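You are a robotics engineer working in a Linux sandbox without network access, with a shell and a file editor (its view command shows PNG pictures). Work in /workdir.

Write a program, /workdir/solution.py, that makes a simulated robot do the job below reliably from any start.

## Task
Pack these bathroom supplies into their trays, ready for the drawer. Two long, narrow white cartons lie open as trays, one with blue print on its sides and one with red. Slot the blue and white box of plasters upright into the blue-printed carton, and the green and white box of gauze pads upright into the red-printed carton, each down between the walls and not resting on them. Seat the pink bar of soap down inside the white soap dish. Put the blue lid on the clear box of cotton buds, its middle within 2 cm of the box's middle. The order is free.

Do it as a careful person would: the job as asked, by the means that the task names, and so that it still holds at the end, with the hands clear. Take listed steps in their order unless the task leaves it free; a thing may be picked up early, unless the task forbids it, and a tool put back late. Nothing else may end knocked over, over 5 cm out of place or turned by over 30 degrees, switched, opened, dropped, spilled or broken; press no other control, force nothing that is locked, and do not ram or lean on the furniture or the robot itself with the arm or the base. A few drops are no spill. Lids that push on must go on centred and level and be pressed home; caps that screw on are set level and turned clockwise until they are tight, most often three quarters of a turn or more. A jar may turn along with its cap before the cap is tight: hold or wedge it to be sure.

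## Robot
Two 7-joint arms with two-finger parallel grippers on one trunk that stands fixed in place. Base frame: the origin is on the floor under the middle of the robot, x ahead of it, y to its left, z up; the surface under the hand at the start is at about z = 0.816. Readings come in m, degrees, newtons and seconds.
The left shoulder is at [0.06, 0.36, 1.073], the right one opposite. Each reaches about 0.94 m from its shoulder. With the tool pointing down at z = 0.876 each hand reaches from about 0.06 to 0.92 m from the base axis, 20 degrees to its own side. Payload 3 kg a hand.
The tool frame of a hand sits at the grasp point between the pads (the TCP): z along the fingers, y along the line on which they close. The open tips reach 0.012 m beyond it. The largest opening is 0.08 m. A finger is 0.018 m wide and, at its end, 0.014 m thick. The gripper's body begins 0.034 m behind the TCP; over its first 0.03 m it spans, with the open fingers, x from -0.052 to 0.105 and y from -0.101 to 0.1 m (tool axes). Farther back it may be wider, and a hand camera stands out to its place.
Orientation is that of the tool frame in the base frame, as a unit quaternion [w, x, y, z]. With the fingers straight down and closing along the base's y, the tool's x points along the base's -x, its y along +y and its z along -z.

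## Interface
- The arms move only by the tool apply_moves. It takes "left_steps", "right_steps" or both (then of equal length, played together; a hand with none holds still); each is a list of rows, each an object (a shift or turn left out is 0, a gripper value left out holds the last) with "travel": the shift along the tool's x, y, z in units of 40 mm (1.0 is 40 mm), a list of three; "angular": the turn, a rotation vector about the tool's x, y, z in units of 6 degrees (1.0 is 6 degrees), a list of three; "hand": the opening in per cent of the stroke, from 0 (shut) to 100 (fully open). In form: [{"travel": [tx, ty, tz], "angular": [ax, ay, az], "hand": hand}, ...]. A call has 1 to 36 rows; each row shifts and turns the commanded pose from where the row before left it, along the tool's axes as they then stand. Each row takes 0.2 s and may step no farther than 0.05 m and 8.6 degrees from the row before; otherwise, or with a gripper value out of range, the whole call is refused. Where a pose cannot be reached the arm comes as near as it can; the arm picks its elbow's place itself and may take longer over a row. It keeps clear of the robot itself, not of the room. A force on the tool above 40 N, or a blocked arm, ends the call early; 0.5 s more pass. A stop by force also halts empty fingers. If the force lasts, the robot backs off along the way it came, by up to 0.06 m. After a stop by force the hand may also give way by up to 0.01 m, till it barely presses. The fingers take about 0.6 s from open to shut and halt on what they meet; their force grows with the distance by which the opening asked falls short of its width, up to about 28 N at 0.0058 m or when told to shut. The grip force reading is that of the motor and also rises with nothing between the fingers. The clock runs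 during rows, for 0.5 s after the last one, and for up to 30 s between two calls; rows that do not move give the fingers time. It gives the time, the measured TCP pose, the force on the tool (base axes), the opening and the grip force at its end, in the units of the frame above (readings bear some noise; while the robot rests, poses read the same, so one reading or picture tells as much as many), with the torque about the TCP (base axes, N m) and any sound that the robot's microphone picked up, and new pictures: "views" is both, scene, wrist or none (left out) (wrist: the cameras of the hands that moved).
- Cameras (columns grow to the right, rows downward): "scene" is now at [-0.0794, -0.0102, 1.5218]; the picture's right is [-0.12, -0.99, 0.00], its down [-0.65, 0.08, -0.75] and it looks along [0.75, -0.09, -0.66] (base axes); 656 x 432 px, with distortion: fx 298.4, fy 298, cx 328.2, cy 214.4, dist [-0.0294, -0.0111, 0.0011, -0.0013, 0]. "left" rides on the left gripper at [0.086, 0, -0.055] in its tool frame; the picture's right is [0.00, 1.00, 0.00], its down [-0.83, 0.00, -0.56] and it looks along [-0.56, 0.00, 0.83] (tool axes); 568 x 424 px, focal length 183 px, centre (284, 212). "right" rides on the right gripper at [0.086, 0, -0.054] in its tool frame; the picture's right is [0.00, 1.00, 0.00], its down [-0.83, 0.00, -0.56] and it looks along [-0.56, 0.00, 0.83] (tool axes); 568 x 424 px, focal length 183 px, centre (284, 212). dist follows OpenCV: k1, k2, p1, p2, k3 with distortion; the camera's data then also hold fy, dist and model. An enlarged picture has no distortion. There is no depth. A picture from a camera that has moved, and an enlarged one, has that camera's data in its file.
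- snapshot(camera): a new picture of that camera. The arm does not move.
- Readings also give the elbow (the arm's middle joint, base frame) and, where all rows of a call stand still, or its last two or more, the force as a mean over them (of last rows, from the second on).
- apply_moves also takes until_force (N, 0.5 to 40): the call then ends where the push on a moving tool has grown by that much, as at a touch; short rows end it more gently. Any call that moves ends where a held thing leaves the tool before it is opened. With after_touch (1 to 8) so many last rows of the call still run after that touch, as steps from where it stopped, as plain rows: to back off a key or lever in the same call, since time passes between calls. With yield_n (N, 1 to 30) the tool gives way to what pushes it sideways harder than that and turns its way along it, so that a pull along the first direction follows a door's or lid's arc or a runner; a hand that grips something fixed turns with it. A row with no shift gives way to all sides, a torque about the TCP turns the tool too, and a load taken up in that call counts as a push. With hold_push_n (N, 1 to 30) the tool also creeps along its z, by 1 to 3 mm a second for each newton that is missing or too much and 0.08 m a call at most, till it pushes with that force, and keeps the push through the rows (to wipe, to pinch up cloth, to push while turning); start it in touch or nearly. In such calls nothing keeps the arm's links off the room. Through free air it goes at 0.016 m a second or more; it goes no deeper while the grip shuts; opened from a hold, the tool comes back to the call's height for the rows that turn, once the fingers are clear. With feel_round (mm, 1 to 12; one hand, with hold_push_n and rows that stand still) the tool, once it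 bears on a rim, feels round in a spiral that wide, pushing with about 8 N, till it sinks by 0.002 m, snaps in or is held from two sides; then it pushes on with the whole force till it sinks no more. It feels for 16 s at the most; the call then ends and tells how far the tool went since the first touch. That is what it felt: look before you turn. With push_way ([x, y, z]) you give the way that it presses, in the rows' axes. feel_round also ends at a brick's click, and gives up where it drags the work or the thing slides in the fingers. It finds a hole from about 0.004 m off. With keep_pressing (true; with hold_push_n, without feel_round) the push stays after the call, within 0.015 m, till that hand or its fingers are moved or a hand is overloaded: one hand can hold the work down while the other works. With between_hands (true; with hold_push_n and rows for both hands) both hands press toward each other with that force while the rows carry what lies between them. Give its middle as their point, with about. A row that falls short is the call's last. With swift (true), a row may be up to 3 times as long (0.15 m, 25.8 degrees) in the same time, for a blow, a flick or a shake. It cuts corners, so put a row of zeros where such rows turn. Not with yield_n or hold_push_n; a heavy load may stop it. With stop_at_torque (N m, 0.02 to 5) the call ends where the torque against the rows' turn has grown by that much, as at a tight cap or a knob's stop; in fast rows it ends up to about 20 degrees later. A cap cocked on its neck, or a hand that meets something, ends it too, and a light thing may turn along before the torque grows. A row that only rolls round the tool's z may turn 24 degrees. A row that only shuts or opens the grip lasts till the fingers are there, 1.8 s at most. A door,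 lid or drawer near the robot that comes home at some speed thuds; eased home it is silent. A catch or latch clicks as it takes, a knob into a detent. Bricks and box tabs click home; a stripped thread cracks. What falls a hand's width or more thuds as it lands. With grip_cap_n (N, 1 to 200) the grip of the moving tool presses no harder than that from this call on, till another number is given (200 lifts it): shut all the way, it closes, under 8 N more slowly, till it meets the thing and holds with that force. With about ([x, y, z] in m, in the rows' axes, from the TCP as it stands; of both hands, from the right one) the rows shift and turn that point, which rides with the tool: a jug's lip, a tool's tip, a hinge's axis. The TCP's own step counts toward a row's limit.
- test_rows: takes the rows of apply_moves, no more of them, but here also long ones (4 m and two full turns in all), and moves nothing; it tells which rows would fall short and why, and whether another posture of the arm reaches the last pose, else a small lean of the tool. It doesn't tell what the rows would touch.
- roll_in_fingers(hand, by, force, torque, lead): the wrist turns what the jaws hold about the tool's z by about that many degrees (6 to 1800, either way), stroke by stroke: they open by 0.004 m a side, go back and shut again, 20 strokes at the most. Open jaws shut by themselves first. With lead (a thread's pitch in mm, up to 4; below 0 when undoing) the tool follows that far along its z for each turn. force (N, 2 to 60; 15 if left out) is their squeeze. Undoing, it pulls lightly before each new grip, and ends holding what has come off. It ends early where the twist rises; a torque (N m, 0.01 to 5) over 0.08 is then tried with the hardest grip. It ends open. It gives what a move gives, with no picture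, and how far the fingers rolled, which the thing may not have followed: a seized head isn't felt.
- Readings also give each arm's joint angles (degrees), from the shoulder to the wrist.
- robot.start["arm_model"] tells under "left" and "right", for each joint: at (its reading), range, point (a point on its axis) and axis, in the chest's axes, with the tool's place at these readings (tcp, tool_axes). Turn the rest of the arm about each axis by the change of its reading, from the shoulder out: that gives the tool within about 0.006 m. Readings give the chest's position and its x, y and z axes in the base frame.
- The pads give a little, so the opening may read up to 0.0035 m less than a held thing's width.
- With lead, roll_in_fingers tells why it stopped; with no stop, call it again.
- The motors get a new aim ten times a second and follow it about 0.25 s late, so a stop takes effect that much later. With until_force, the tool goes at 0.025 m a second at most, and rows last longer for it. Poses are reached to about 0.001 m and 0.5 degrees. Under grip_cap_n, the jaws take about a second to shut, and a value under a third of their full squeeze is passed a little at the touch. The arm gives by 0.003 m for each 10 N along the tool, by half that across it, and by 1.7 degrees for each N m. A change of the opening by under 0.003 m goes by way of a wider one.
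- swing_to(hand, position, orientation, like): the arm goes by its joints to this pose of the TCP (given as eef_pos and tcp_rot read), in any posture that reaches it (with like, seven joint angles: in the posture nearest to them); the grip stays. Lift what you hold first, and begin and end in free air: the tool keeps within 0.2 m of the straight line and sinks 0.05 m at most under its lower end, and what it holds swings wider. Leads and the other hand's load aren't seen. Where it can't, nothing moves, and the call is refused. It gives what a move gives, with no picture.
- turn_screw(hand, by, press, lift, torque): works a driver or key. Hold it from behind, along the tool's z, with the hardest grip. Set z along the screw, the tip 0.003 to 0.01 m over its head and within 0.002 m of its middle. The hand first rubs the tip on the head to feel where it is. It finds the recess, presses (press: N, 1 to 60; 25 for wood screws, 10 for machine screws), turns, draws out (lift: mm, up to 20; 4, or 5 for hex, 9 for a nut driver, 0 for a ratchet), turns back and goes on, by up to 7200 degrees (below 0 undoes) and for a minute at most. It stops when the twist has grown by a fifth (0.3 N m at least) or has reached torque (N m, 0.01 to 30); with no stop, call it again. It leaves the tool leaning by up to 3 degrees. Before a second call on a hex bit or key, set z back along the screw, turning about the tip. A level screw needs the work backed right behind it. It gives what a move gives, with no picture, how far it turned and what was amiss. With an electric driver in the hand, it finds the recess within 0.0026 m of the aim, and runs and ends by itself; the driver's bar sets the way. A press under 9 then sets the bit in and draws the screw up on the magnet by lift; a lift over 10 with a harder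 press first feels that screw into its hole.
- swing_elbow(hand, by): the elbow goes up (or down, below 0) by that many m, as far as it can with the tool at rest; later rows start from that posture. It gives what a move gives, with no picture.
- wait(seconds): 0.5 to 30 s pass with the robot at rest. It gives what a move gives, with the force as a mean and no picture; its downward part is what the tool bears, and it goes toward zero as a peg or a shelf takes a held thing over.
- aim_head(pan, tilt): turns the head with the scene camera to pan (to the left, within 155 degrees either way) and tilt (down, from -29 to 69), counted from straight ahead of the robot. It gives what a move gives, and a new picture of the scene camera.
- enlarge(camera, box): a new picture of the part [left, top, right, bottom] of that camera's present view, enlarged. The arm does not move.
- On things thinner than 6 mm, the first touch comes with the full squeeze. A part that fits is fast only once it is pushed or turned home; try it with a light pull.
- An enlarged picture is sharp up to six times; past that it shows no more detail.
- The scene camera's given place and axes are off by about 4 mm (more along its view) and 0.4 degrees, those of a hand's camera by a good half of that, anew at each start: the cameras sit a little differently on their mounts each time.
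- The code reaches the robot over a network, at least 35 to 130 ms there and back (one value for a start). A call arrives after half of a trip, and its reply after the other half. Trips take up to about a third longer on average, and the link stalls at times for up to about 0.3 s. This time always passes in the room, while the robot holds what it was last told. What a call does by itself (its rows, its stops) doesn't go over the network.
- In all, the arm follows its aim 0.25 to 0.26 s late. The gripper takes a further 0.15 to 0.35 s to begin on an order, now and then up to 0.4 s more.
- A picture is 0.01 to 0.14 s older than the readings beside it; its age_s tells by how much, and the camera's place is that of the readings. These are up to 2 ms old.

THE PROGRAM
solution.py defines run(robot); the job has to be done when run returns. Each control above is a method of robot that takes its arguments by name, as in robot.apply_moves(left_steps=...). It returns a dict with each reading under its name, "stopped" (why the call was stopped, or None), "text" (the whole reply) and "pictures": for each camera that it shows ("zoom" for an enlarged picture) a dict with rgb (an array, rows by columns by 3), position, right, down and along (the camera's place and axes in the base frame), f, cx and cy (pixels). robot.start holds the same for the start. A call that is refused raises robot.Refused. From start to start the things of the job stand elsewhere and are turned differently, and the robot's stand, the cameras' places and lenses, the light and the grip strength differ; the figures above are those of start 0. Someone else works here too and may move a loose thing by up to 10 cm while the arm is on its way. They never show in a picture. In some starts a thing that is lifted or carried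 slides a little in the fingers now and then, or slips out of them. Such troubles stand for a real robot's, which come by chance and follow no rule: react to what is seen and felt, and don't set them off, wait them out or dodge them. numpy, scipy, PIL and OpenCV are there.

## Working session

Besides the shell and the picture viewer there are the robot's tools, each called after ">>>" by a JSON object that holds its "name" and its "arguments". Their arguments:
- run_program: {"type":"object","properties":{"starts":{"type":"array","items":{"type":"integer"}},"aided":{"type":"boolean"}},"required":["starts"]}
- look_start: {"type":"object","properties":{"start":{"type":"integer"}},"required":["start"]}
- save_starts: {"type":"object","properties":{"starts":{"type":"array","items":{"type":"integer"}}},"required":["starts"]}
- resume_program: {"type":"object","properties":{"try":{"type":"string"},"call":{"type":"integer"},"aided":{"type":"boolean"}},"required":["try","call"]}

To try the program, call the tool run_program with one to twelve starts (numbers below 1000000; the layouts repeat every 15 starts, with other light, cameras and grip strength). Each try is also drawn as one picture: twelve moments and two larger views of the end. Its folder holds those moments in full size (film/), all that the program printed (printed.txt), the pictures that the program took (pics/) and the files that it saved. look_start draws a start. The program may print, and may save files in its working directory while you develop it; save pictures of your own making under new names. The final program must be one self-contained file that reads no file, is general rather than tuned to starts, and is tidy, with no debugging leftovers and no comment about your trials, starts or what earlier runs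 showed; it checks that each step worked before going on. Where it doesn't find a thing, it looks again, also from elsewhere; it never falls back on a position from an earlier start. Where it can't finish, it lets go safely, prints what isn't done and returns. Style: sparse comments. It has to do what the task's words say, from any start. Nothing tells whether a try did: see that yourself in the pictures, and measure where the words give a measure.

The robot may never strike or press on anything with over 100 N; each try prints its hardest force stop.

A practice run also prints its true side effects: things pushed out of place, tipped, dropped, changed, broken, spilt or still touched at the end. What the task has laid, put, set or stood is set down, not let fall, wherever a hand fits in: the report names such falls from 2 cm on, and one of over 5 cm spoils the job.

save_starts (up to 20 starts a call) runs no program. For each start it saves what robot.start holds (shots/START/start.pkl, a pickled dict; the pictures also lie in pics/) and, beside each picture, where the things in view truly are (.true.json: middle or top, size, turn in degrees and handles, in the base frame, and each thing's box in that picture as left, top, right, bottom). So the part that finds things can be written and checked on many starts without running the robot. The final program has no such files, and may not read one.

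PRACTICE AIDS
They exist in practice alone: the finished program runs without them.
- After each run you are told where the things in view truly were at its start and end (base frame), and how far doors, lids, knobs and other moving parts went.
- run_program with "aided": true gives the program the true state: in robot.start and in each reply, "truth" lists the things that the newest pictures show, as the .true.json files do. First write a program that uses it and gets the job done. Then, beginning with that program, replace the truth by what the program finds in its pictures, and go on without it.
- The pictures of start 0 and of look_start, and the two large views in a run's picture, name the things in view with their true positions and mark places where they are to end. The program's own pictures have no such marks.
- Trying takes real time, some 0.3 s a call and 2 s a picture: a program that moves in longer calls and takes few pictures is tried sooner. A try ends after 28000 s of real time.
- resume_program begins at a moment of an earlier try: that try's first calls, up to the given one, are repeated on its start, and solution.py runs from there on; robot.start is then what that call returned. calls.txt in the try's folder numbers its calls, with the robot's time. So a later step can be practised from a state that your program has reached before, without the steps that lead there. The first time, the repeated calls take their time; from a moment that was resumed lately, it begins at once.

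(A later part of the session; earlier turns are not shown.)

```bash
cd /workdir && cat src/f_find.py src/d_body.py
```

```text
# ---------------------------------------------------------------- finding things

# A mark is a run of edge points with outward normals. Just inside it (by `inner` at most) the picture's
# log colour should exceed that just outside (by `outer` at most) along the direction `colour`.
Mark = namedtuple("Mark", "points normals inner outer colour")
Fit = namedtuple("Fit", "pose score share")
LIGHT = np.ones(3) / 3
PINK, BLUE = np.array([1, -1, 0.0]), np.array([-1, 0, 1.0])


def spaced(polygon, count, axis):
    """Even points round a convex polygon, with outward normals square to the axis."""
    sides = np.roll(polygon, -1, 0) - polygon
    lengths = np.linalg.norm(sides, axis=1)
    at = (np.arange(count) + 0.5) / count * lengths.sum()
    k = np.searchsorted(np.cumsum(lengths), at)
    points = polygon[k] + sides[k] * (1 - (np.cumsum(lengths)[k] - at) / lengths[k])[:, None]
    normals = np.cross(sides[k], axis(points))
    normals *= np.sign(np.sum(normals * (points - polygon.mean(0)), 1, keepdims=True))
    return points, normals / np.linalg.norm(normals, axis=1, keepdims=True)


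def rim(length, width, radius, z, count):
    angle = (np.arange(24) + 0.5) * np.pi / 12
    out = np.c_[np.cos(angle), np.sin(angle)]
    ring = np.sign(out) * [length / 2 - radius, width / 2 - radius] + radius * out
    return spaced(np.c_[ring, np.full(len(ring), z)], count, lambda points: UP)


def edge(a, b, normal, count):
    return np.linspace(a, b, count), np.tile(normal, (count, 1))


def stripes(at, half_length, half_width, z, count):
    """Both edges of bars that run along x."""
    edges = [edge((-half_length, y + side * half_width, z), (half_length, y + side * half_width, z), (0, side, 0), count)
             for y in at for side in (-1, 1)]
    return [np.concatenate(part) for part in zip(*edges)]


def soap_shape():
    around, over = np.meshgrid(np.linspace(0, 2 * np.pi, 64, endpoint=False), np.linspace(-1.5, 1.5, 21))
    unit = np.stack([np.cos(around) * np.cos(over), np.sin(around) * np.cos(over), np.sin(over)], -1).reshape(-1, 3)
    return unit / np.linalg.norm(unit, 3.5, axis=1, keepdims=True) * SIZE["soap"] / 2


BUD_PITCH = 0.0064
BUD_ROW = stripes([0], 0.03, 4 * BUD_PITCH, -0.0065, 20)
CARTON_MARKS = [Mark(*rim(0.174, 0.0315, 0.004, 0.019, 80), 0.004, 0.004, -3 * LIGHT)]
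MARKS = {
    "lid": [], "soap": [], "blue carton": CARTON_MARKS, "red carton": CARTON_MARKS,
    # Each bud against its gaps, and the outermost ones against the place of a further one.
    "bud box": [Mark(*stripes((np.arange(8) - 3.5) * BUD_PITCH, 0.03, 0.0013, -0.0065, 4), 0.0013, 0.002, 8 * LIGHT),
                Mark(BUD_ROW[0], BUD_ROW[1] * BUD_PITCH / 0.001, 0.0005, 0.0005, 8 * LIGHT)],
    "dish": [Mark(*rim(0.124, 0.089, 0.025, 0.0115, 64), 0.0012, 0.003, 8 * LIGHT),
             Mark(rim(0.119, 0.084, 0.0225, 0.0115, 48)[0], -rim(0.119, 0.084, 0.0225, 0.0115, 48)[1], 0.0012, 0.003, 12 * LIGHT)]}
# Convex shapes whose outline stands out by its colour.
SHAPES = {"lid": (corners(-SIZE["lid"] / 2, SIZE["lid"] / 2), 7 * BLUE), "soap": (soap_shape(), 4 * PINK),
          "bud box": (corners((-0.0432, -0.0305, -0.013), (0.0432, 0.0305, 0.013)), -25 * LIGHT)}

# A box is known by patches of its print. A patch lies at a level along the z of its axes; its area and its
# dark bars are ranges along their x and y, in mm. `ink` is the mix of log colours that it shows in.
Patch = namedtuple("Patch", "axes level area ink weight bars shaded", defaults=[False])
BLUE_INK, GREEN_INK = np.array([-0.5, -1.5, 1.8]), np.array([-1, 2.4, -1.6])
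FACE, BAND = (-49, 49, -32, 32), [(-54, -6, -37, 37, 1.4), (-37.3, -6, -28, 9.7, -1.2), (-48.7, -43.5, -30, -0.5, -1)]


def top_print(ink, bars):
    return [Patch(np.eye(3), 52.5, (-31, 31, -7.5, 11), ink, 2, bars),
            Patch(np.eye(3), 52.5, (-26, 26, -11.5, -6), ink, 1, [(-32, 32, -14, -9.4, 1.4)])]


def side_print(lowest, weight):
    return [Patch(SIDES[side], 35, (lowest, 52, -10, 10), -LIGHT, weight, bars, True) for side, bars in (
        ("right", [(29.5, 50.5, -8, 9.5, 0.25)]),
        ("left", [(20.5, 50, -8, 9.5, 0.22), (12.5, 20, -2, 9.5, 0.18), (-48, -38, -7.5, 7.5, 0.5)]))]


TOP_PRINT = {
    "plasters": top_print(BLUE_INK, [(-21, 20.5, -4, 2.3, 0.7), (-16, 15.5, 4.7, 9.2, 0.55)]),
    "gauze": top_print(GREEN_INK, [(-27, 1.5, -3.7, 2.2, 0.3), (4.7, 26.5, -3.7, 2.2, 0.3), (-17, 16.7, 4.8, 9.2, 0.33)])}
FACE_PRINT = {
    "plasters": [Patch(SIDES["front"], 13, FACE, BLUE_INK, 5, [*BAND, (12.5, 21, -29, 29, 0.8), (-31, -16, -13.5, -4, 1)]),
                 Patch(SIDES["back"], 13, FACE, -LIGHT, 5, [(42, 48.5, -22, 24, 0.7), (27.5, 38, -25, 29, 0.25),
                                                            (18.5, 23.5, -20, 29, 0.2), (-43, -24.5, -16.5, 17, 0.6)])],
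    "gauze": [Patch(SIDES[side], 13, FACE, GREEN_INK, 5, [*BAND, (7.5, 25, 0, 28, 0.2), (-27, -14.5, -19, -4, 0.6)])
              for side in ("front", "back")]}
PRINT = {box: TOP_PRINT[box] + side_print(-20, 0.6) for box in BOXES}
PRINT.update({form: TOP_PRINT[box] + side_print(-50, 2) + FACE_PRINT[box] for form, box in TOPPLED.items()})
# A narrow side that is up also stands out by its brightness.
PRINT.update({form: PRINT[form] + [Patch(STANCE[form], 35, (-58, 58, -18, 18), LIGHT, 1, [(-52, 52, -13, 13, 0.4)])]
              for form in ON_EDGE})


def centre_of_looks(name):
    return SIZE[name] / 2 * UP * (name in PRINT)


def probes(name, pose, view, gap):
    """Pairs of points inside and outside the thing's edges, in its own axes, and their colours."""
    marks = MARKS[name]
    if name in SHAPES:
        shape, colour = SHAPES[name]
        eye = compose(inverse(pose), view.pose).p
        hull = cv2.convexHull(view.project(place(pose, shape)).astype(np.float32), returnPoints=False)[:, 0]
        marks = marks + [Mark(*spaced(shape[hull], 64, lambda points: points - eye), gap, gap, colour)]
    return [np.concatenate(part) for part in zip(*[
        (m.points - m.normals * min(gap, m.inner), m.points + m.normals * min(gap, m.outer),
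         np.tile(m.colour, (len(m.points), 1))) for m in marks])]


def log_colour(view, point, sigma):
    """The picture in log colour, blurred by a length at the given point; nan where it is hidden."""
    pixels = sigma * view.f / max((point - view.pose.p) @ view.pose.R[:, 2], 0.03)
    image = np.log(blur(view.rgb.astype(np.float32), max(pixels, 0.6)) + 6)
    image[view.seen == 0] = np.nan
    return image


def saturate(x):
    return x / np.sqrt(1 + x * x)


def nudged(pose, steps, pivot=np.zeros(3)):
    """Shifts and turns in the thing's own axes."""
    R = turn(steps[..., 3:])
    return compose(pose, Pose(steps[..., :3] + pivot - rotate(R, pivot), R))


def edge_rater(name, pose, view, gap):
    """Gives the share of a thing's edges in sight, and a function that rates poses by their contrast."""
    inside, outside, colours = probes(name, pose, view, gap)
    image = log_colour(view, pose.p, min(gap / 2, 0.0008))
    seen = np.isfinite(view.sample(image, place(pose, np.array([inside, outside])))).all((0, 2))

    def rate(poses):
        contrast = view.sample(image, place(poses, inside)) - view.sample(image, place(poses, outside))
        response = saturate(np.einsum("kpc,pc->kp", contrast[:, seen], colours[seen]))
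        return np.nan_to_num(response, nan=0.4).sum(1) / max(seen.sum(), 8)

    return [(seen.mean(), 1, rate)]


def printed(patch, cell, soft):
    """A grid of points on a patch, and how dark the print makes each."""
    area, bars = np.array(patch.area) / 1000, np.array(patch.bars)
    spots = grid(area[::2], area[1::2] + 1e-5, 0, cell)[..., :2]
    rise, fall = (np.tanh((spots[..., None, :] - bars[:, ends] / 1000) / soft) for ends in ([0, 2], [1, 3]))
    return np.insert(spots, 2, patch.level / 1000, -1), np.prod((rise - fall) / 2, -1) @ bars[:, 4]


def agreement(view, layer, points, ink, trend, poses):
    """Correlation of the picture with the ink, but for shading that changes smoothly along the trend."""
    dark = view.sample(layer, place(poses, points))
    valid = np.isfinite(dark)
    dark = np.where(valid, dark, (np.nansum(dark, 1) / np.maximum(valid.sum(1), 1))[:, None])
    shading = np.vander(30 * trend, 4)
    a, b = (x - x @ np.linalg.pinv(shading, 1e-6).T @ shading.T for x in (dark, ink))
    return a @ b / np.sqrt((np.sum(a * a, 1) + 0.1 * b @ b) * (b @ b) + 1e-6)


def print_rater(name, pose, view, gap, before):
    """The same for each patch of a box's print that faces the camera, or for its looks in an earlier view."""
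    sights = [(view, pose)] + ([before] if before else [])
    eye, soft, raters = compose(inverse(sights[-1][1]), sights[-1][0].pose).p, 0.0005 + gap / 3, []
    for patch in PRINT[name]:
        points, ink = printed(patch, np.sqrt(np.prod(np.diff(patch.area)[::2]) / 400) / 1000, 1.3 * soft)
        axes, trend = STANCE[name].T @ patch.axes, points[..., 0].ravel() * patch.shaded
        points, ink, middle = points.reshape(-1, 3) @ axes.T, ink.ravel(), axes @ points.mean((0, 1))
        facing = axes[:, 2] @ (eye - middle) / np.linalg.norm(eye - middle)
        if facing < 0.25:
            continue
        layers = [log_colour(v, p.p + p.R @ middle, soft * np.sqrt(facing)) @ np.float32(patch.ink) for v, p in sights]
        darks = [v.sample(layer, place(p, points)[None])[0] for (v, p), layer in zip(sights, layers)]
        seen = np.isfinite(darks[-1])
        if seen.mean() > 0.2:
            rate = partial(agreement, view, layers[0], points[seen], (darks[-1] if before else ink)[seen], trend[seen])
            raters.append((seen.mean(), facing * patch.weight, rate))
    return raters


def rater(name, pose, views, gap, before=None):
    parts = [part for view in views for part in (
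        print_rater(name, pose, view, gap, before) if name in PRINT else edge_rater(name, pose, view, gap))]
    seen, whole = (1e-9 + sum(share ** k * weight for share, weight, _ in parts) for k in (1, 0))
    return seen / whole * bool(parts), lambda poses: sum(
        (share * weight / seen * rate(poses) for share, weight, rate in parts), np.zeros(len(poses.p)))


def refine(name, pose, views, freedom, rng, before=None):
    """Fits a thing to pictures, within the given shifts and turns of a first guess."""
    freedom, pivot = np.array(freedom, float), centre_of_looks(name)
    for gap, scale in ((0.003, 1), (0.0015, 0.3), (0.0007, 0.12)):
        _, rate = rater(name, pose, views, gap, before)
        steps, _ = evolve(lambda s: -rate(nudged(pose, s, pivot)), -freedom * scale, freedom * scale, rng,
                          max(np.count_nonzero(freedom), 1) * (100 if scale == 1 else 35), 6)
        pose = nudged(pose, steps, pivot)
    share, rate = rater(name, pose, views, 0.0018, before)
    return Fit(pose, rate(nudged(pose, np.zeros((1, 6))))[0], share)


def sweep_print(name, view, middle, reach, count, cell=0.0015):
    """The likeliest level poses of a box within reach of a point, by the print on top."""
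    patches = TOP_PRINT[name]
    prints = [printed(patch, cell, 0.0014) for patch in patches]
    pad, inner = round(SIZE[name][0] / 2 / cell), round(reach / cell)
    span = (inner + pad + 0.01) * cell
    ground = grid(middle - span, middle + span, middle[2] + patches[0].level / 1000, cell)
    plan = view.sample(log_colour(view, middle, 0.001) @ np.float32(patches[0].ink), ground)
    plan = cv2.patchNaNs(plan - np.float32(np.median(np.r_[plan[np.isfinite(plan)], 0])), 0)
    grain, peaks = np.random.default_rng(0).normal(0, 0.06, plan.shape).astype(np.float32), []
    for yaw in np.arange(0, 360, 6.0):
        turned = cv2.warpAffine(plan, cv2.getRotationMatrix2D((inner + pad,) * 2, -yaw, 1), plan.shape) + grain
        score, R = 0, about(2, yaw * DEG)
        for points, ink in prints:
            i, j = pad + np.round(points[0, 0, :2] / cell).astype(int)
            match = cv2.matchTemplate(turned[i:, j:], ink.astype(np.float32), cv2.TM_CCOEFF_NORMED)
            score = score + match[:2 * inner + 1, :2 * inner + 1]
        at = np.array(np.unravel_index(score.argmax(), score.shape))
        peaks.append((score.max(), Pose(middle + R[:, :2] @ (at - inner) * cell, R)))
    found = []
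    for _, pose in sorted(peaks, key=lambda peak: -peak[0]):
        if all(np.linalg.norm(pose.p - other.p) > 0.015 for other in found):
            found.append(pose)
    return found[:count]


def sweep(name, view, middle, reach, count, cell=0.002):
    """The likeliest level poses of a thing within reach of a point, at that point's height."""
    pad = int(np.hypot(*SIZE[name][:2]) / 2 / cell) + 12
    level = middle[2] + probes(name, Pose(middle, np.eye(3)), view, 0.003)[0][:, 2].mean()
    ground = grid(middle - reach - pad * cell, middle + reach + pad * cell, level, cell)
    plan = view.sample(log_colour(view, middle, 0.0008), ground)
    rows, columns = np.array(ground.shape[:2]) - 2 * pad
    yaws = np.arange(0, 180, 5) * DEG
    scores, layers = np.zeros((len(yaws), rows, columns), np.float32), {}
    for score, yaw in zip(scores, yaws):
        pose = Pose(middle, about(2, yaw))
        inside, outside, colours = probes(name, pose, view, 0.003)
        cells = [np.clip(np.round((view.hit(view.project(place(pose, points)), level) - middle)[:, :2] / cell), -pad, pad)
                 .astype(int) + pad for points in (inside, outside)]
        for (i, j), (k, m), colour in zip(*cells, colours):
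            if tuple(colour) not in layers:
                layers[tuple(colour)] = plan @ colour.astype(np.float32)
            layer = layers[tuple(colour)]
            contrast = saturate(layer[i:i + rows, j:j + columns] - layer[k:k + rows, m:m + columns])
            score += cv2.patchNaNs(contrast, 0.1)
    best, found = scores.max(0), []
    for _ in range(count):
        i, j = np.unravel_index(best.argmax(), best.shape)
        found.append(Pose(np.r_[ground[i + pad, j + pad, :2], middle[2]], about(2, yaws[scores[:, i, j].argmax()])))
        cv2.circle(best, (int(j), int(i)), int(0.015 / cell), -1e3, -1)
    return found


def level_freedom(shift, yaw):
    return shift, shift, 0, 0, 0, yaw * DEG


def merit(fit):
    return fit.score * min(fit.share / 0.6, 1)


def search(name, view, middle, reach, rng, count=3):
    guesses = (sweep_print if name in PRINT else sweep)(name, view, middle, reach, count)
    fits = [refine(name, pose, [view], level_freedom(0.004, 5), rng) for pose in guesses]
    return sorted(fits, key=merit, reverse=True)


def fit_freely(name, poses, views, rng):
    """Fits a thing that may lie on something else, from where each of two views shows it as if level."""
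    pivot = centre_of_looks(name)
    rays = [pose.p + pivot - view.pose.p for pose, view in zip(poses, views)]
    along = np.linalg.lstsq(np.c_[rays[0], -rays[1]], views[1].pose.p - views[0].pose.p, rcond=None)[0]
    fits = [refine(name, poses[0], views, (0.006, 0.006, 0.012, 10 * DEG, 10 * DEG, 3 * DEG), rng)]
    for pose in (Pose(poses[0].p + (np.clip(along[0], 0.8, 1) - 1) * rays[0], guess.R) for guess in poses):
        for wide in (1, 0.4):
            fits.append(refine(name, pose, views, wide * np.array([0.01, 0.01, 0.015, 40 * DEG, 40 * DEG, 15 * DEG]), rng))
            pose = fits[-1].pose
    return max(fits, key=lambda fit: fit.score)


def fit_block(name, points, eye, table, rng):
    """A pose, on the counter or on something low, in which the points lie on the near faces of a box."""
    rays = points - eye
    pairs = np.r_[points, points - 0.012 * rays / np.linalg.norm(rays, axis=1, keepdims=True)]

    def posed(genes):
        R = about(2, genes[..., 2]) @ about(1, genes[..., 3]) @ about(0, genes[..., 4])
        height = table + np.abs(R[..., 2, :]) @ SIZE[name] / 2 + np.maximum(genes[..., 5], 0)
        return Pose(np.stack([genes[..., 0], genes[..., 1], height], -1), R)

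    def cost(genes):
        gaps, nearer = np.hsplit((np.abs(place(inverse(posed(genes)), pairs)) - SIZE[name] / 2).max(-1), 2)
        return saturate(np.maximum(np.abs(gaps), -nearer) / 0.004).mean(-1) + 4 * np.maximum(genes[:, 5], 0)

    middle, span = np.r_[np.median(points[:, :2], 0), 0, 0, 0, 0], np.array([0.05, 0.05, 1.6, 0.8, 0.8, 0.04])
    genes, misfit = min((evolve(cost, middle - span, middle + span, rng, 500, 14) for _ in range(3)), key=lambda fit: fit[1])
    return Fit(posed(genes), 1 - misfit, 1)


def carton_name(pose, view):
    """Which carton this is, by the colour of the print on its visible walls; None if it shows none."""
    image, hues = log_colour(view, pose.p, 0.0004), [np.zeros(1)]
    eye, half = compose(inverse(pose), view.pose).p, np.array([0.089, 0.02, 0.013])
    for along, out in ((0, 1), (1, 0)):
        if abs(eye[out]) - half[out] > 0.25 * eye[2]:
            wall = np.zeros((int(half[along] * 3400), 48, 3))
            wall[..., along] = np.linspace(-0.85, 0.85, len(wall))[:, None] * half[along]
            wall[..., out], wall[..., 2] = np.sign(eye[out]) * half[out], np.linspace(-half[2], half[2], 48)
            hue = view.sample(image, place(pose, wall)) @ BLUE
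            hue = hue[np.isfinite(hue)]
            if len(hue):
                hues.append(hue - np.median(hue))
    red, blue = np.abs(np.percentile(np.concatenate(hues), [0.5, 99.5]))
    return "blue carton" if blue > 0.1 + 2 * red else "red carton" if red > 0.18 + 2 * blue else None
# ---------------------------------------------------------------- controls

class Body:
    """The robot's controls, with the latest readings."""

    def __init__(self, robot):
        self.robot, self.state = robot, dict(robot.start)
        self.arms = {hand: Arm(hand, robot.start) for hand in HANDS}
        self.lenses = {camera: View(picture) for camera, picture in robot.start["pictures"].items()}
        self.mounts = {hand: compose(inverse(self.pose(hand)), self.lenses[hand].pose) for hand in HANDS}
        self.fixes = {camera: np.zeros(6) for camera in self.lenses}

    def call(self, control, **arguments):
        try:
            reply = getattr(self.robot, control)(**arguments)
        except self.robot.Refused as refusal:
            raise Setback(f"{control} was refused: {refusal}") from refusal
        self.state.update(reply)
        return reply

    def pose(self, hand):
        w, x, y, z = self.state[hand + "_tcp_rot"]
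        return Pose(np.array(self.state[hand + "_eef_pos"]), Rotation.from_quat([x, y, z, w]).as_matrix())

    def way(self, hand, near_yaw=np.pi):
        return pose_way(self.pose(hand), near_yaw)

    def joints(self, hand):
        return np.radians(self.state[hand + "_joint angles"])

    def width(self, hand):
        return self.state[hand + "_grip_width"]

    def track(self, hand, ways, pace):
        points = [self.way(hand, ways[0][3])]
        for way in ways:
            gap = way - points[-1]
            count = int(np.ceil(max(np.linalg.norm(gap[:3]) / pace, np.linalg.norm(gap[3:]) / (7 * DEG), 1)))
            points += list(points[-1] + np.outer(np.arange(1, count + 1) / count, gap))
        return points[1:]

    def rows(self, hand, points):
        poses = way_pose(np.array([self.way(hand, points[0][3]), *points]))
        steps = compose(inverse(Pose(poses.p[:-1], poses.R[:-1])), Pose(poses.p[1:], poses.R[1:]))
        return [{"travel": (p / 0.04).tolist(), "angular": (w / (6 * DEG)).tolist()}
                for p, w in zip(steps.p, turn_vector(steps.R))]

    def play(self, paths, pace=0.035, **options):
        """Moves hands through their way points; tells why the move stopped, if it did."""
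        tracks = {hand: self.track(hand, ways, pace) for hand, ways in paths.items()}
        count = max(map(len, tracks.values())) + 2
        for first in range(0, count, 36):
            steps = {hand + "_steps": self.rows(hand, (points + points[-1:] * count)[first:min(first + 36, count)])
                     for hand, points in tracks.items()}
            stopped = self.call("apply_moves", **steps, **options)["stopped"]
            if stopped:
                return stopped
        return None

    def confirm(self, hand, way, stopped):
        miss = compose(inverse(way_pose(way)), self.pose(hand))
        if stopped or np.linalg.norm(miss.p) > 0.008 or np.linalg.norm(turn_vector(miss.R)) > 3 * DEG:
            raise Setback(f"the {hand} hand did not arrive ({stopped or 'out of reach'})")

    def go(self, hand, *ways, **options):
        self.confirm(hand, ways[-1], self.play({hand: ways}, **options))

    def go_both(self, paths):
        stopped = self.play(paths)
        for hand, ways in paths.items():
            self.confirm(hand, ways[-1], stopped)

    def press(self, hand, ways, force, pace):
        """Moves gently through way points; true if it met something."""
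        stopped = self.play({hand: ways}, pace, until_force=force)
        if stopped and "left the tool" in stopped:
            raise Setback("it slipped from the fingers")
        return bool(stopped)

    def feel(self, hand, way, force, pace=0.004):
        return self.press(hand, [way], force, pace)

    def swing(self, hand, way, q):
        pose = way_pose(way)
        reply = self.call("swing_to", hand=hand, position=pose.p.tolist(), like=np.degrees(q).tolist(),
                          orientation=np.roll(Rotation.from_matrix(pose.R).as_quat(), 1).tolist())
        self.confirm(hand, way, reply["stopped"])

    def grip(self, hand, width, force=20):
        rows = [{"hand": float(np.clip(100 * width / STROKE, 0, 100))}, {}, {}, {}]
        self.call("apply_moves", **{hand + "_steps": rows}, grip_cap_n=force)

    def aim_head(self, pan, tilt):
        self.lenses["scene"] = View(self.call("aim_head", pan=pan, tilt=tilt)["pictures"]["scene"])

    def picture(self, camera, points=None):
        """A new picture, enlarged round any given points. A hand's camera is placed by the hand's own reading."""
        lens = self.lenses[camera]
        if camera in HANDS:
            lens.pose = compose(self.pose(camera), self.mounts[camera])
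        if points is None:
            return dict(self.call("snapshot", camera=camera)["pictures"][camera], position=lens.pose.p)
        frame = np.array(lens.rgb.shape[1::-1])
        pixels = np.clip(lens.project(points), 0, frame)
        size = frame * max(np.max(np.ptp(pixels, axis=0) / frame), 1 / 6)
        corner = np.clip((pixels.min(0) + pixels.max(0) - size) / 2, 0, frame - size)
        box = [int(round(v)) for v in (*corner, *corner + size)]
        return dict(self.call("enlarge", camera=camera, box=box)["pictures"]["zoom"], position=lens.pose.p)

    def view(self, camera, points=None):
        return View(self.picture(camera, points), self.fixes[camera])
```

```bash
cd /workdir && cat src/g_look.py
```

```text
# ---------------------------------------------------------------- looking

# The least score at which a thing counts as seen.
SURE = {**dict.fromkeys(PRINT, 0.66), **dict.fromkeys(CARTONS, 0.52),
        "lid": 0.55, "soap": 0.48, "bud box": 0.6, "dish": 0.58}
TILES = ((0.42, 0.15), (0.42, -0.17), (0.42, -0.47), (0.77, 0.02), (0.77, -0.3))
# Hand poses for calibration: yaw, two leans, and where the spot on the counter lies in tool axes.
CALIBRATION = ((180, 0, 0, (0.086, 0, 0.28)), (180, 0, 0, (0.06, 0.09, 0.2)), (180, 0, -22, (0.03, 0, 0.2)),
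               (260, 0, 0, (-0.01, 0, 0.18)), (270, 22, 0, (0.086, 0, 0.24)), (340, 0, 0, (0, 0, 0.2)))


def square(middle, half):
    return middle + corners((-half, -half, 0), (half, half, 0))


class Lookout:
    """Keeps track of the counter, the job's things and the clutter."""

    def __init__(self, body, rng):
        self.body, self.rng = body, rng
        self.table, self.wall, self.cloud = 0.816, None, None
        self.things, self.first_seen, self.last_seen = {}, {}, {}

    def rest(self, name):
        return self.table + SIZE[name][2] / 2

    def over_home(self, name, pose):
        home = self.things.get(HOME.get(name))
        return home is not None and (np.abs(compose(inverse(home), pose).p[:2]) < LEEWAY[name]).all()

    def settled(self, name, pose):
        """The pose made level, at the height at which the thing would rest there."""
        height = self.table + SEATED[name] if self.over_home(name, pose) else self.rest(name)
        return Pose(np.r_[pose.p[:2], height], about(2, heading(pose.R)))

    def form(self, name):
        return next((form for form in forms(name) if form in self.things), None)

    def record(self, name, pose):
        self.things.pop(self.form(TOPPLED.get(name, name)), None)
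        self.things[name] = pose

    def parking(self, hand):
        way = np.array([0.36, -0.58, self.table + 0.38, np.pi, 0, 0])
        way = mirrored(way) if hand == "left" else way
        return way, self.body.arms[hand].solve(way_pose(way[None]), np.zeros(1))[0][0]

    def park(self, *hands):
        for hand in hands:
            way, q = self.parking(hand)
            if np.abs(self.body.joints(hand) - q).max() > 25 * DEG or np.abs(self.body.way(hand) - way).max() > 0.03:
                self.body.swing(hand, way, q)

    def calibrate(self):
        body = self.body
        self.park(*HANDS)
        for x, y in ((0.44, 0.42), (0.42, 0.33), (0.48, 0.5)):
            spots = {hand: np.array([x, y * body.arms[hand].side, self.table]) for hand in HANDS}
            pictures = {hand: [] for hand in HANDS}
            for *angles, at in CALIBRATION:
                way = np.r_[0, 0, 0, np.radians(angles)]
                way[:3] = spots["right"] - way_pose(way).R @ at
                body.go_both({"right": [way], "left": [mirrored(way)]})
                for hand in HANDS:
                    pictures[hand].append(body.picture(hand, square(spots[hand], 0.06)))
            body.go_both({hand: [self.parking(hand)[0]] for hand in HANDS})
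            fixes, tables, counts = zip(*[calibrate(pictures[hand], spots[hand]) for hand in HANDS])
            if min(counts) >= 80 and np.ptp(tables) < 0.003:
                body.fixes.update(zip(HANDS, fixes))
                self.table = np.average(tables, weights=counts)
                return
        print("The hand cameras could not be calibrated; going on without.")

    def look(self, hand, points=None, fingers=True):
        """A hand's view, blind to the gripper itself."""
        hulls = hand_hulls(self.body.width(hand))[:None if fingers else 1]
        return self.body.view(hand, points).without(place(self.body.pose(hand), hull) for hull in hulls)

    def masked(self, view, name):
        """The view without the taller things that may cover this one."""
        covers = () if name in PRINT else BOXES + ("soap",) * (name == "dish")
        return view.without(outline(n, self.things[n], 0.003) for n in covers if n in self.things)

    def survey(self):
        self.park(*HANDS)
        self.body.aim_head(-12, 47)
        return [self.body.view("scene", square(np.r_[tile, self.table + 0.02], 0.18)) for tile in TILES]

    def overlook(self, point, shift=(0, 0)):
        """Brings a hand high over a point, or as near as it gets with ease."""
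        hand = "left" if point[1] > 0.04 and point[0] < 0.6 or point[1] > 0.15 else "right"
        arm = self.body.arms[hand]
        reach = point[:2] + [0.015 + shift[0], shift[1] * arm.side] - arm.shoulder[:2]
        far = np.linalg.norm(reach)
        x, y = arm.shoulder[:2] + reach * np.clip(far, 0.34, 0.64) / far
        self.park(OTHER[hand])
        self.body.go(hand, np.array([min(x, 0.66), y, self.table + HIGH, np.pi, 0, 0]))
        return hand

    def edges(self, hand, way):
        """Points on the edges of all that a hand sees from round a way point."""
        views = []
        for dx, dy in ((0, 0), (0, 0.05), (0.045, 0), (0, -0.05), (-0.045, 0)):
            self.body.go(hand, way + [dx, dy, 0, 0, 0, 0])
            views.append(self.look(hand))
        return stereo(views[0], [views[k] for k in (1, 3, 2, 4)])

    def sightings(self, name, views, reach, leniency=0.15):
        """The likeliest poses of a thing within reach of the views' middles."""
        fits = []
        for view in (self.masked(view, name) for view in views):
            middle = view.hit(np.array(view.seen.shape[::-1]) / 2, self.rest(name))
            fits += [fit for fit in search(name, view, middle, reach, self.rng)
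                     if fit.share > 0.4 and fit.score > SURE[name] - leniency
                     and (name not in CARTONS or carton_name(fit.pose, view) == name)]
        return [(name, fit.pose) for fit in sorted(fits, key=merit, reverse=True)[:4]]

    def lumps(self, name, point):
        """Poses of a box, lying any way, that fit what has newly come to lie near a point."""
        hand = self.overlook(point)
        cloud = dense(self.edges(hand, self.body.way(hand)))
        cloud = cloud[(np.linalg.norm(cloud[:, :2] - point[:2], axis=1) < 0.2) & (self.clutter()(cloud) > 0.007)
                      & (cloud[:, 2] < self.table + 0.15)]
        for _ in range(3):
            crowds = cKDTree(cloud).query_ball_point(cloud, 0.06)
            crowd = max(crowds, key=len, default=[])
            if len(crowd) < 40:
                return
            near = np.linalg.norm(cloud - cloud[crowd].mean(0), axis=1) < 0.1
            points = self.rng.permutation(cloud[near])[:250]
            fits = {form: fit_block(form, points, self.table, self.rng) for form in forms(name)[::2]}
            form = max(fits, key=lambda form: fits[form].score)
            yield form, fits[form].pose
            cloud = np.delete(cloud, crowd, 0)

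    def look_round(self, name, point, leniency):
        point = np.r_[point[:2], self.table]
        if name in BOXES and self.cloud is not None:
            yield from self.lumps(name, point)
        yield from self.sightings(name, [self.look(self.overlook(point), square(point, 0.17))], 0.18, leniency)

    def guesses(self, name, tiles):
        """Where it was and round there, then what the head's camera shows, then what the hands' show all over."""
        form = self.form(name)
        if form:
            self.last_seen[name] = self.things.pop(form)
            yield form, self.last_seen[name]
        near = self.last_seen[name].p[:2] if name in self.last_seen else (0.45, 0)
        if name in self.last_seen:
            yield from self.look_round(name, near, 0.35)
        yield from self.sightings(name, tiles or self.survey(), 0.22)
        spots = np.array(list(itertools.product((0.4, 0.72), (0.3, 0, -0.3, -0.6))))
        for spot in spots[np.linalg.norm(spots - near, axis=1).argsort()]:
            yield from self.look_round(name, spot, 0.2)

    def close_look(self, name, guess, shift):
        return self.masked(self.look(self.overlook(guess.p, shift), outline(name, guess, 0.04)), name)

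    def inspect(self, name, guess, shift):
        """The best fit of a thing near a guess."""
        guess = self.settled(name, guess)
        views = [self.close_look(name, guess, shift)]
        fit = search(name, views[0], guess.p, 0.035, self.rng)[0]
        if name in STYLE and fit.score > SURE[name] - 0.35:
            views.append(self.close_look(name, guess, shift + [0, 0.11]))
            other = search(name, views[1], fit.pose.p, 0.025, self.rng)[0]
            free = fit_freely(name, [fit.pose, other.pose], views, self.rng)
            fit = refine(name, self.settled(name, fit.pose), views, level_freedom(0.006, 3), self.rng)
            cradled = name == "soap" and self.over_home(name, fit.pose) and fit.score > SURE[name]
            if free.score > fit.score + 0.08 and not cradled:
                fit = free
        return name, fit

    def inspect_toppled(self, name, guess, shift):
        """The same for a toppled box, whose print tells which way round it lies."""
        views = [self.close_look(name, guess, shift + aside) for aside in ([-0.08, 0.14], [0.04, -0.14])]
        fits = []
        for R in (np.eye(3), *turn(np.pi * np.eye(3))):
            form, pose = stances(name, Pose(guess.p, guess.R @ R))[0]
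            fits.append((form, refine(form, pose, views, [0.008] * 3 + [10 * DEG] * 3, self.rng)))
        form, fit = max(fits, key=lambda item: item[1].score)
        return form, refine(form, fit.pose, views, [0.005] * 3 + [8 * DEG] * 3, self.rng)

    def find(self, name, tiles=None):
        for count, (form, guess) in enumerate(self.guesses(name, tiles)):
            inspect = self.inspect_toppled if toppled(form, guess) else self.inspect
            form, fit = inspect(form, guess, self.rng.uniform(-0.03, 0.03, 2) * (count > 0))
            if fit.score > SURE[form] and fit.share > 0.35:
                self.things[form] = fit.pose
                self.first_seen.setdefault(name, fit.pose)
                return True
        return False

    def free_spot(self, name):
        """A clear place on the counter to stand a thing, near where it first stood."""
        standing = TOPPLED.get(name, name)
        first = self.first_seen[standing]
        shifts = grid((0, -0.1), (0.061, 0.101), 0, 0.01).reshape(-1, 3)
        spots = Pose(np.r_[first.p[:2], self.rest(standing)] + shifts, about(2, heading(first.R)))
        room = self.clutter(*forms(standing)).clearance(thing_balls(standing, spots))
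        wanted = 0.06 if name in TOPPLED else 0.025
        return Pose(spots.p[np.argmin(np.linalg.norm(shifts, axis=1) - 8 * np.minimum(room, wanted))], spots.R)

    def scan(self):
        """Maps the clutter and the wall behind it."""
        self.park("left")
        cloud = dense(np.concatenate([self.edges("right", np.array([0.64, y, self.table + 0.314, np.pi, 0, 0]))
                                      for y in (0, -0.28)]))
        x, y, height = (cloud - self.table * UP).T
        self.wall = np.percentile(x[(height > 0.06) & (np.abs(y + 0.15) < 0.5)], 90)
        keep = (height > 0.008) & (height < HIGH - 0.03) & (x < self.wall - 0.02)
        for name, pose in self.things.items():
            keep &= (np.abs(place(inverse(pose), cloud)) > SIZE[name] / 2 + 0.013).any(1)
        self.cloud = cloud[keep]

    def clutter(self, *skip):
        return clutter_field(self.cloud, [outline(n, pose) for n, pose in self.things.items() if n not in skip],
                             self.table)

    def rooms(self, name, hand):
        """Obstacles with everything, without the thing, without its home too, and the bulky ones."""
        other = self.body.arms[OTHER[hand]]
        balls = other.balls(other.frames(self.parking(other.hand)[1][None]))[0]
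        columns = [arm.shoulder for arm in self.body.arms.values()]
        at_thing = self.clutter(*forms(name))
        return (self.clutter(), at_thing, self.clutter(name, HOME[name]) if name in HOME else at_thing,
                bulk_field(balls, other.radii, columns, self.wall, self.table))
```

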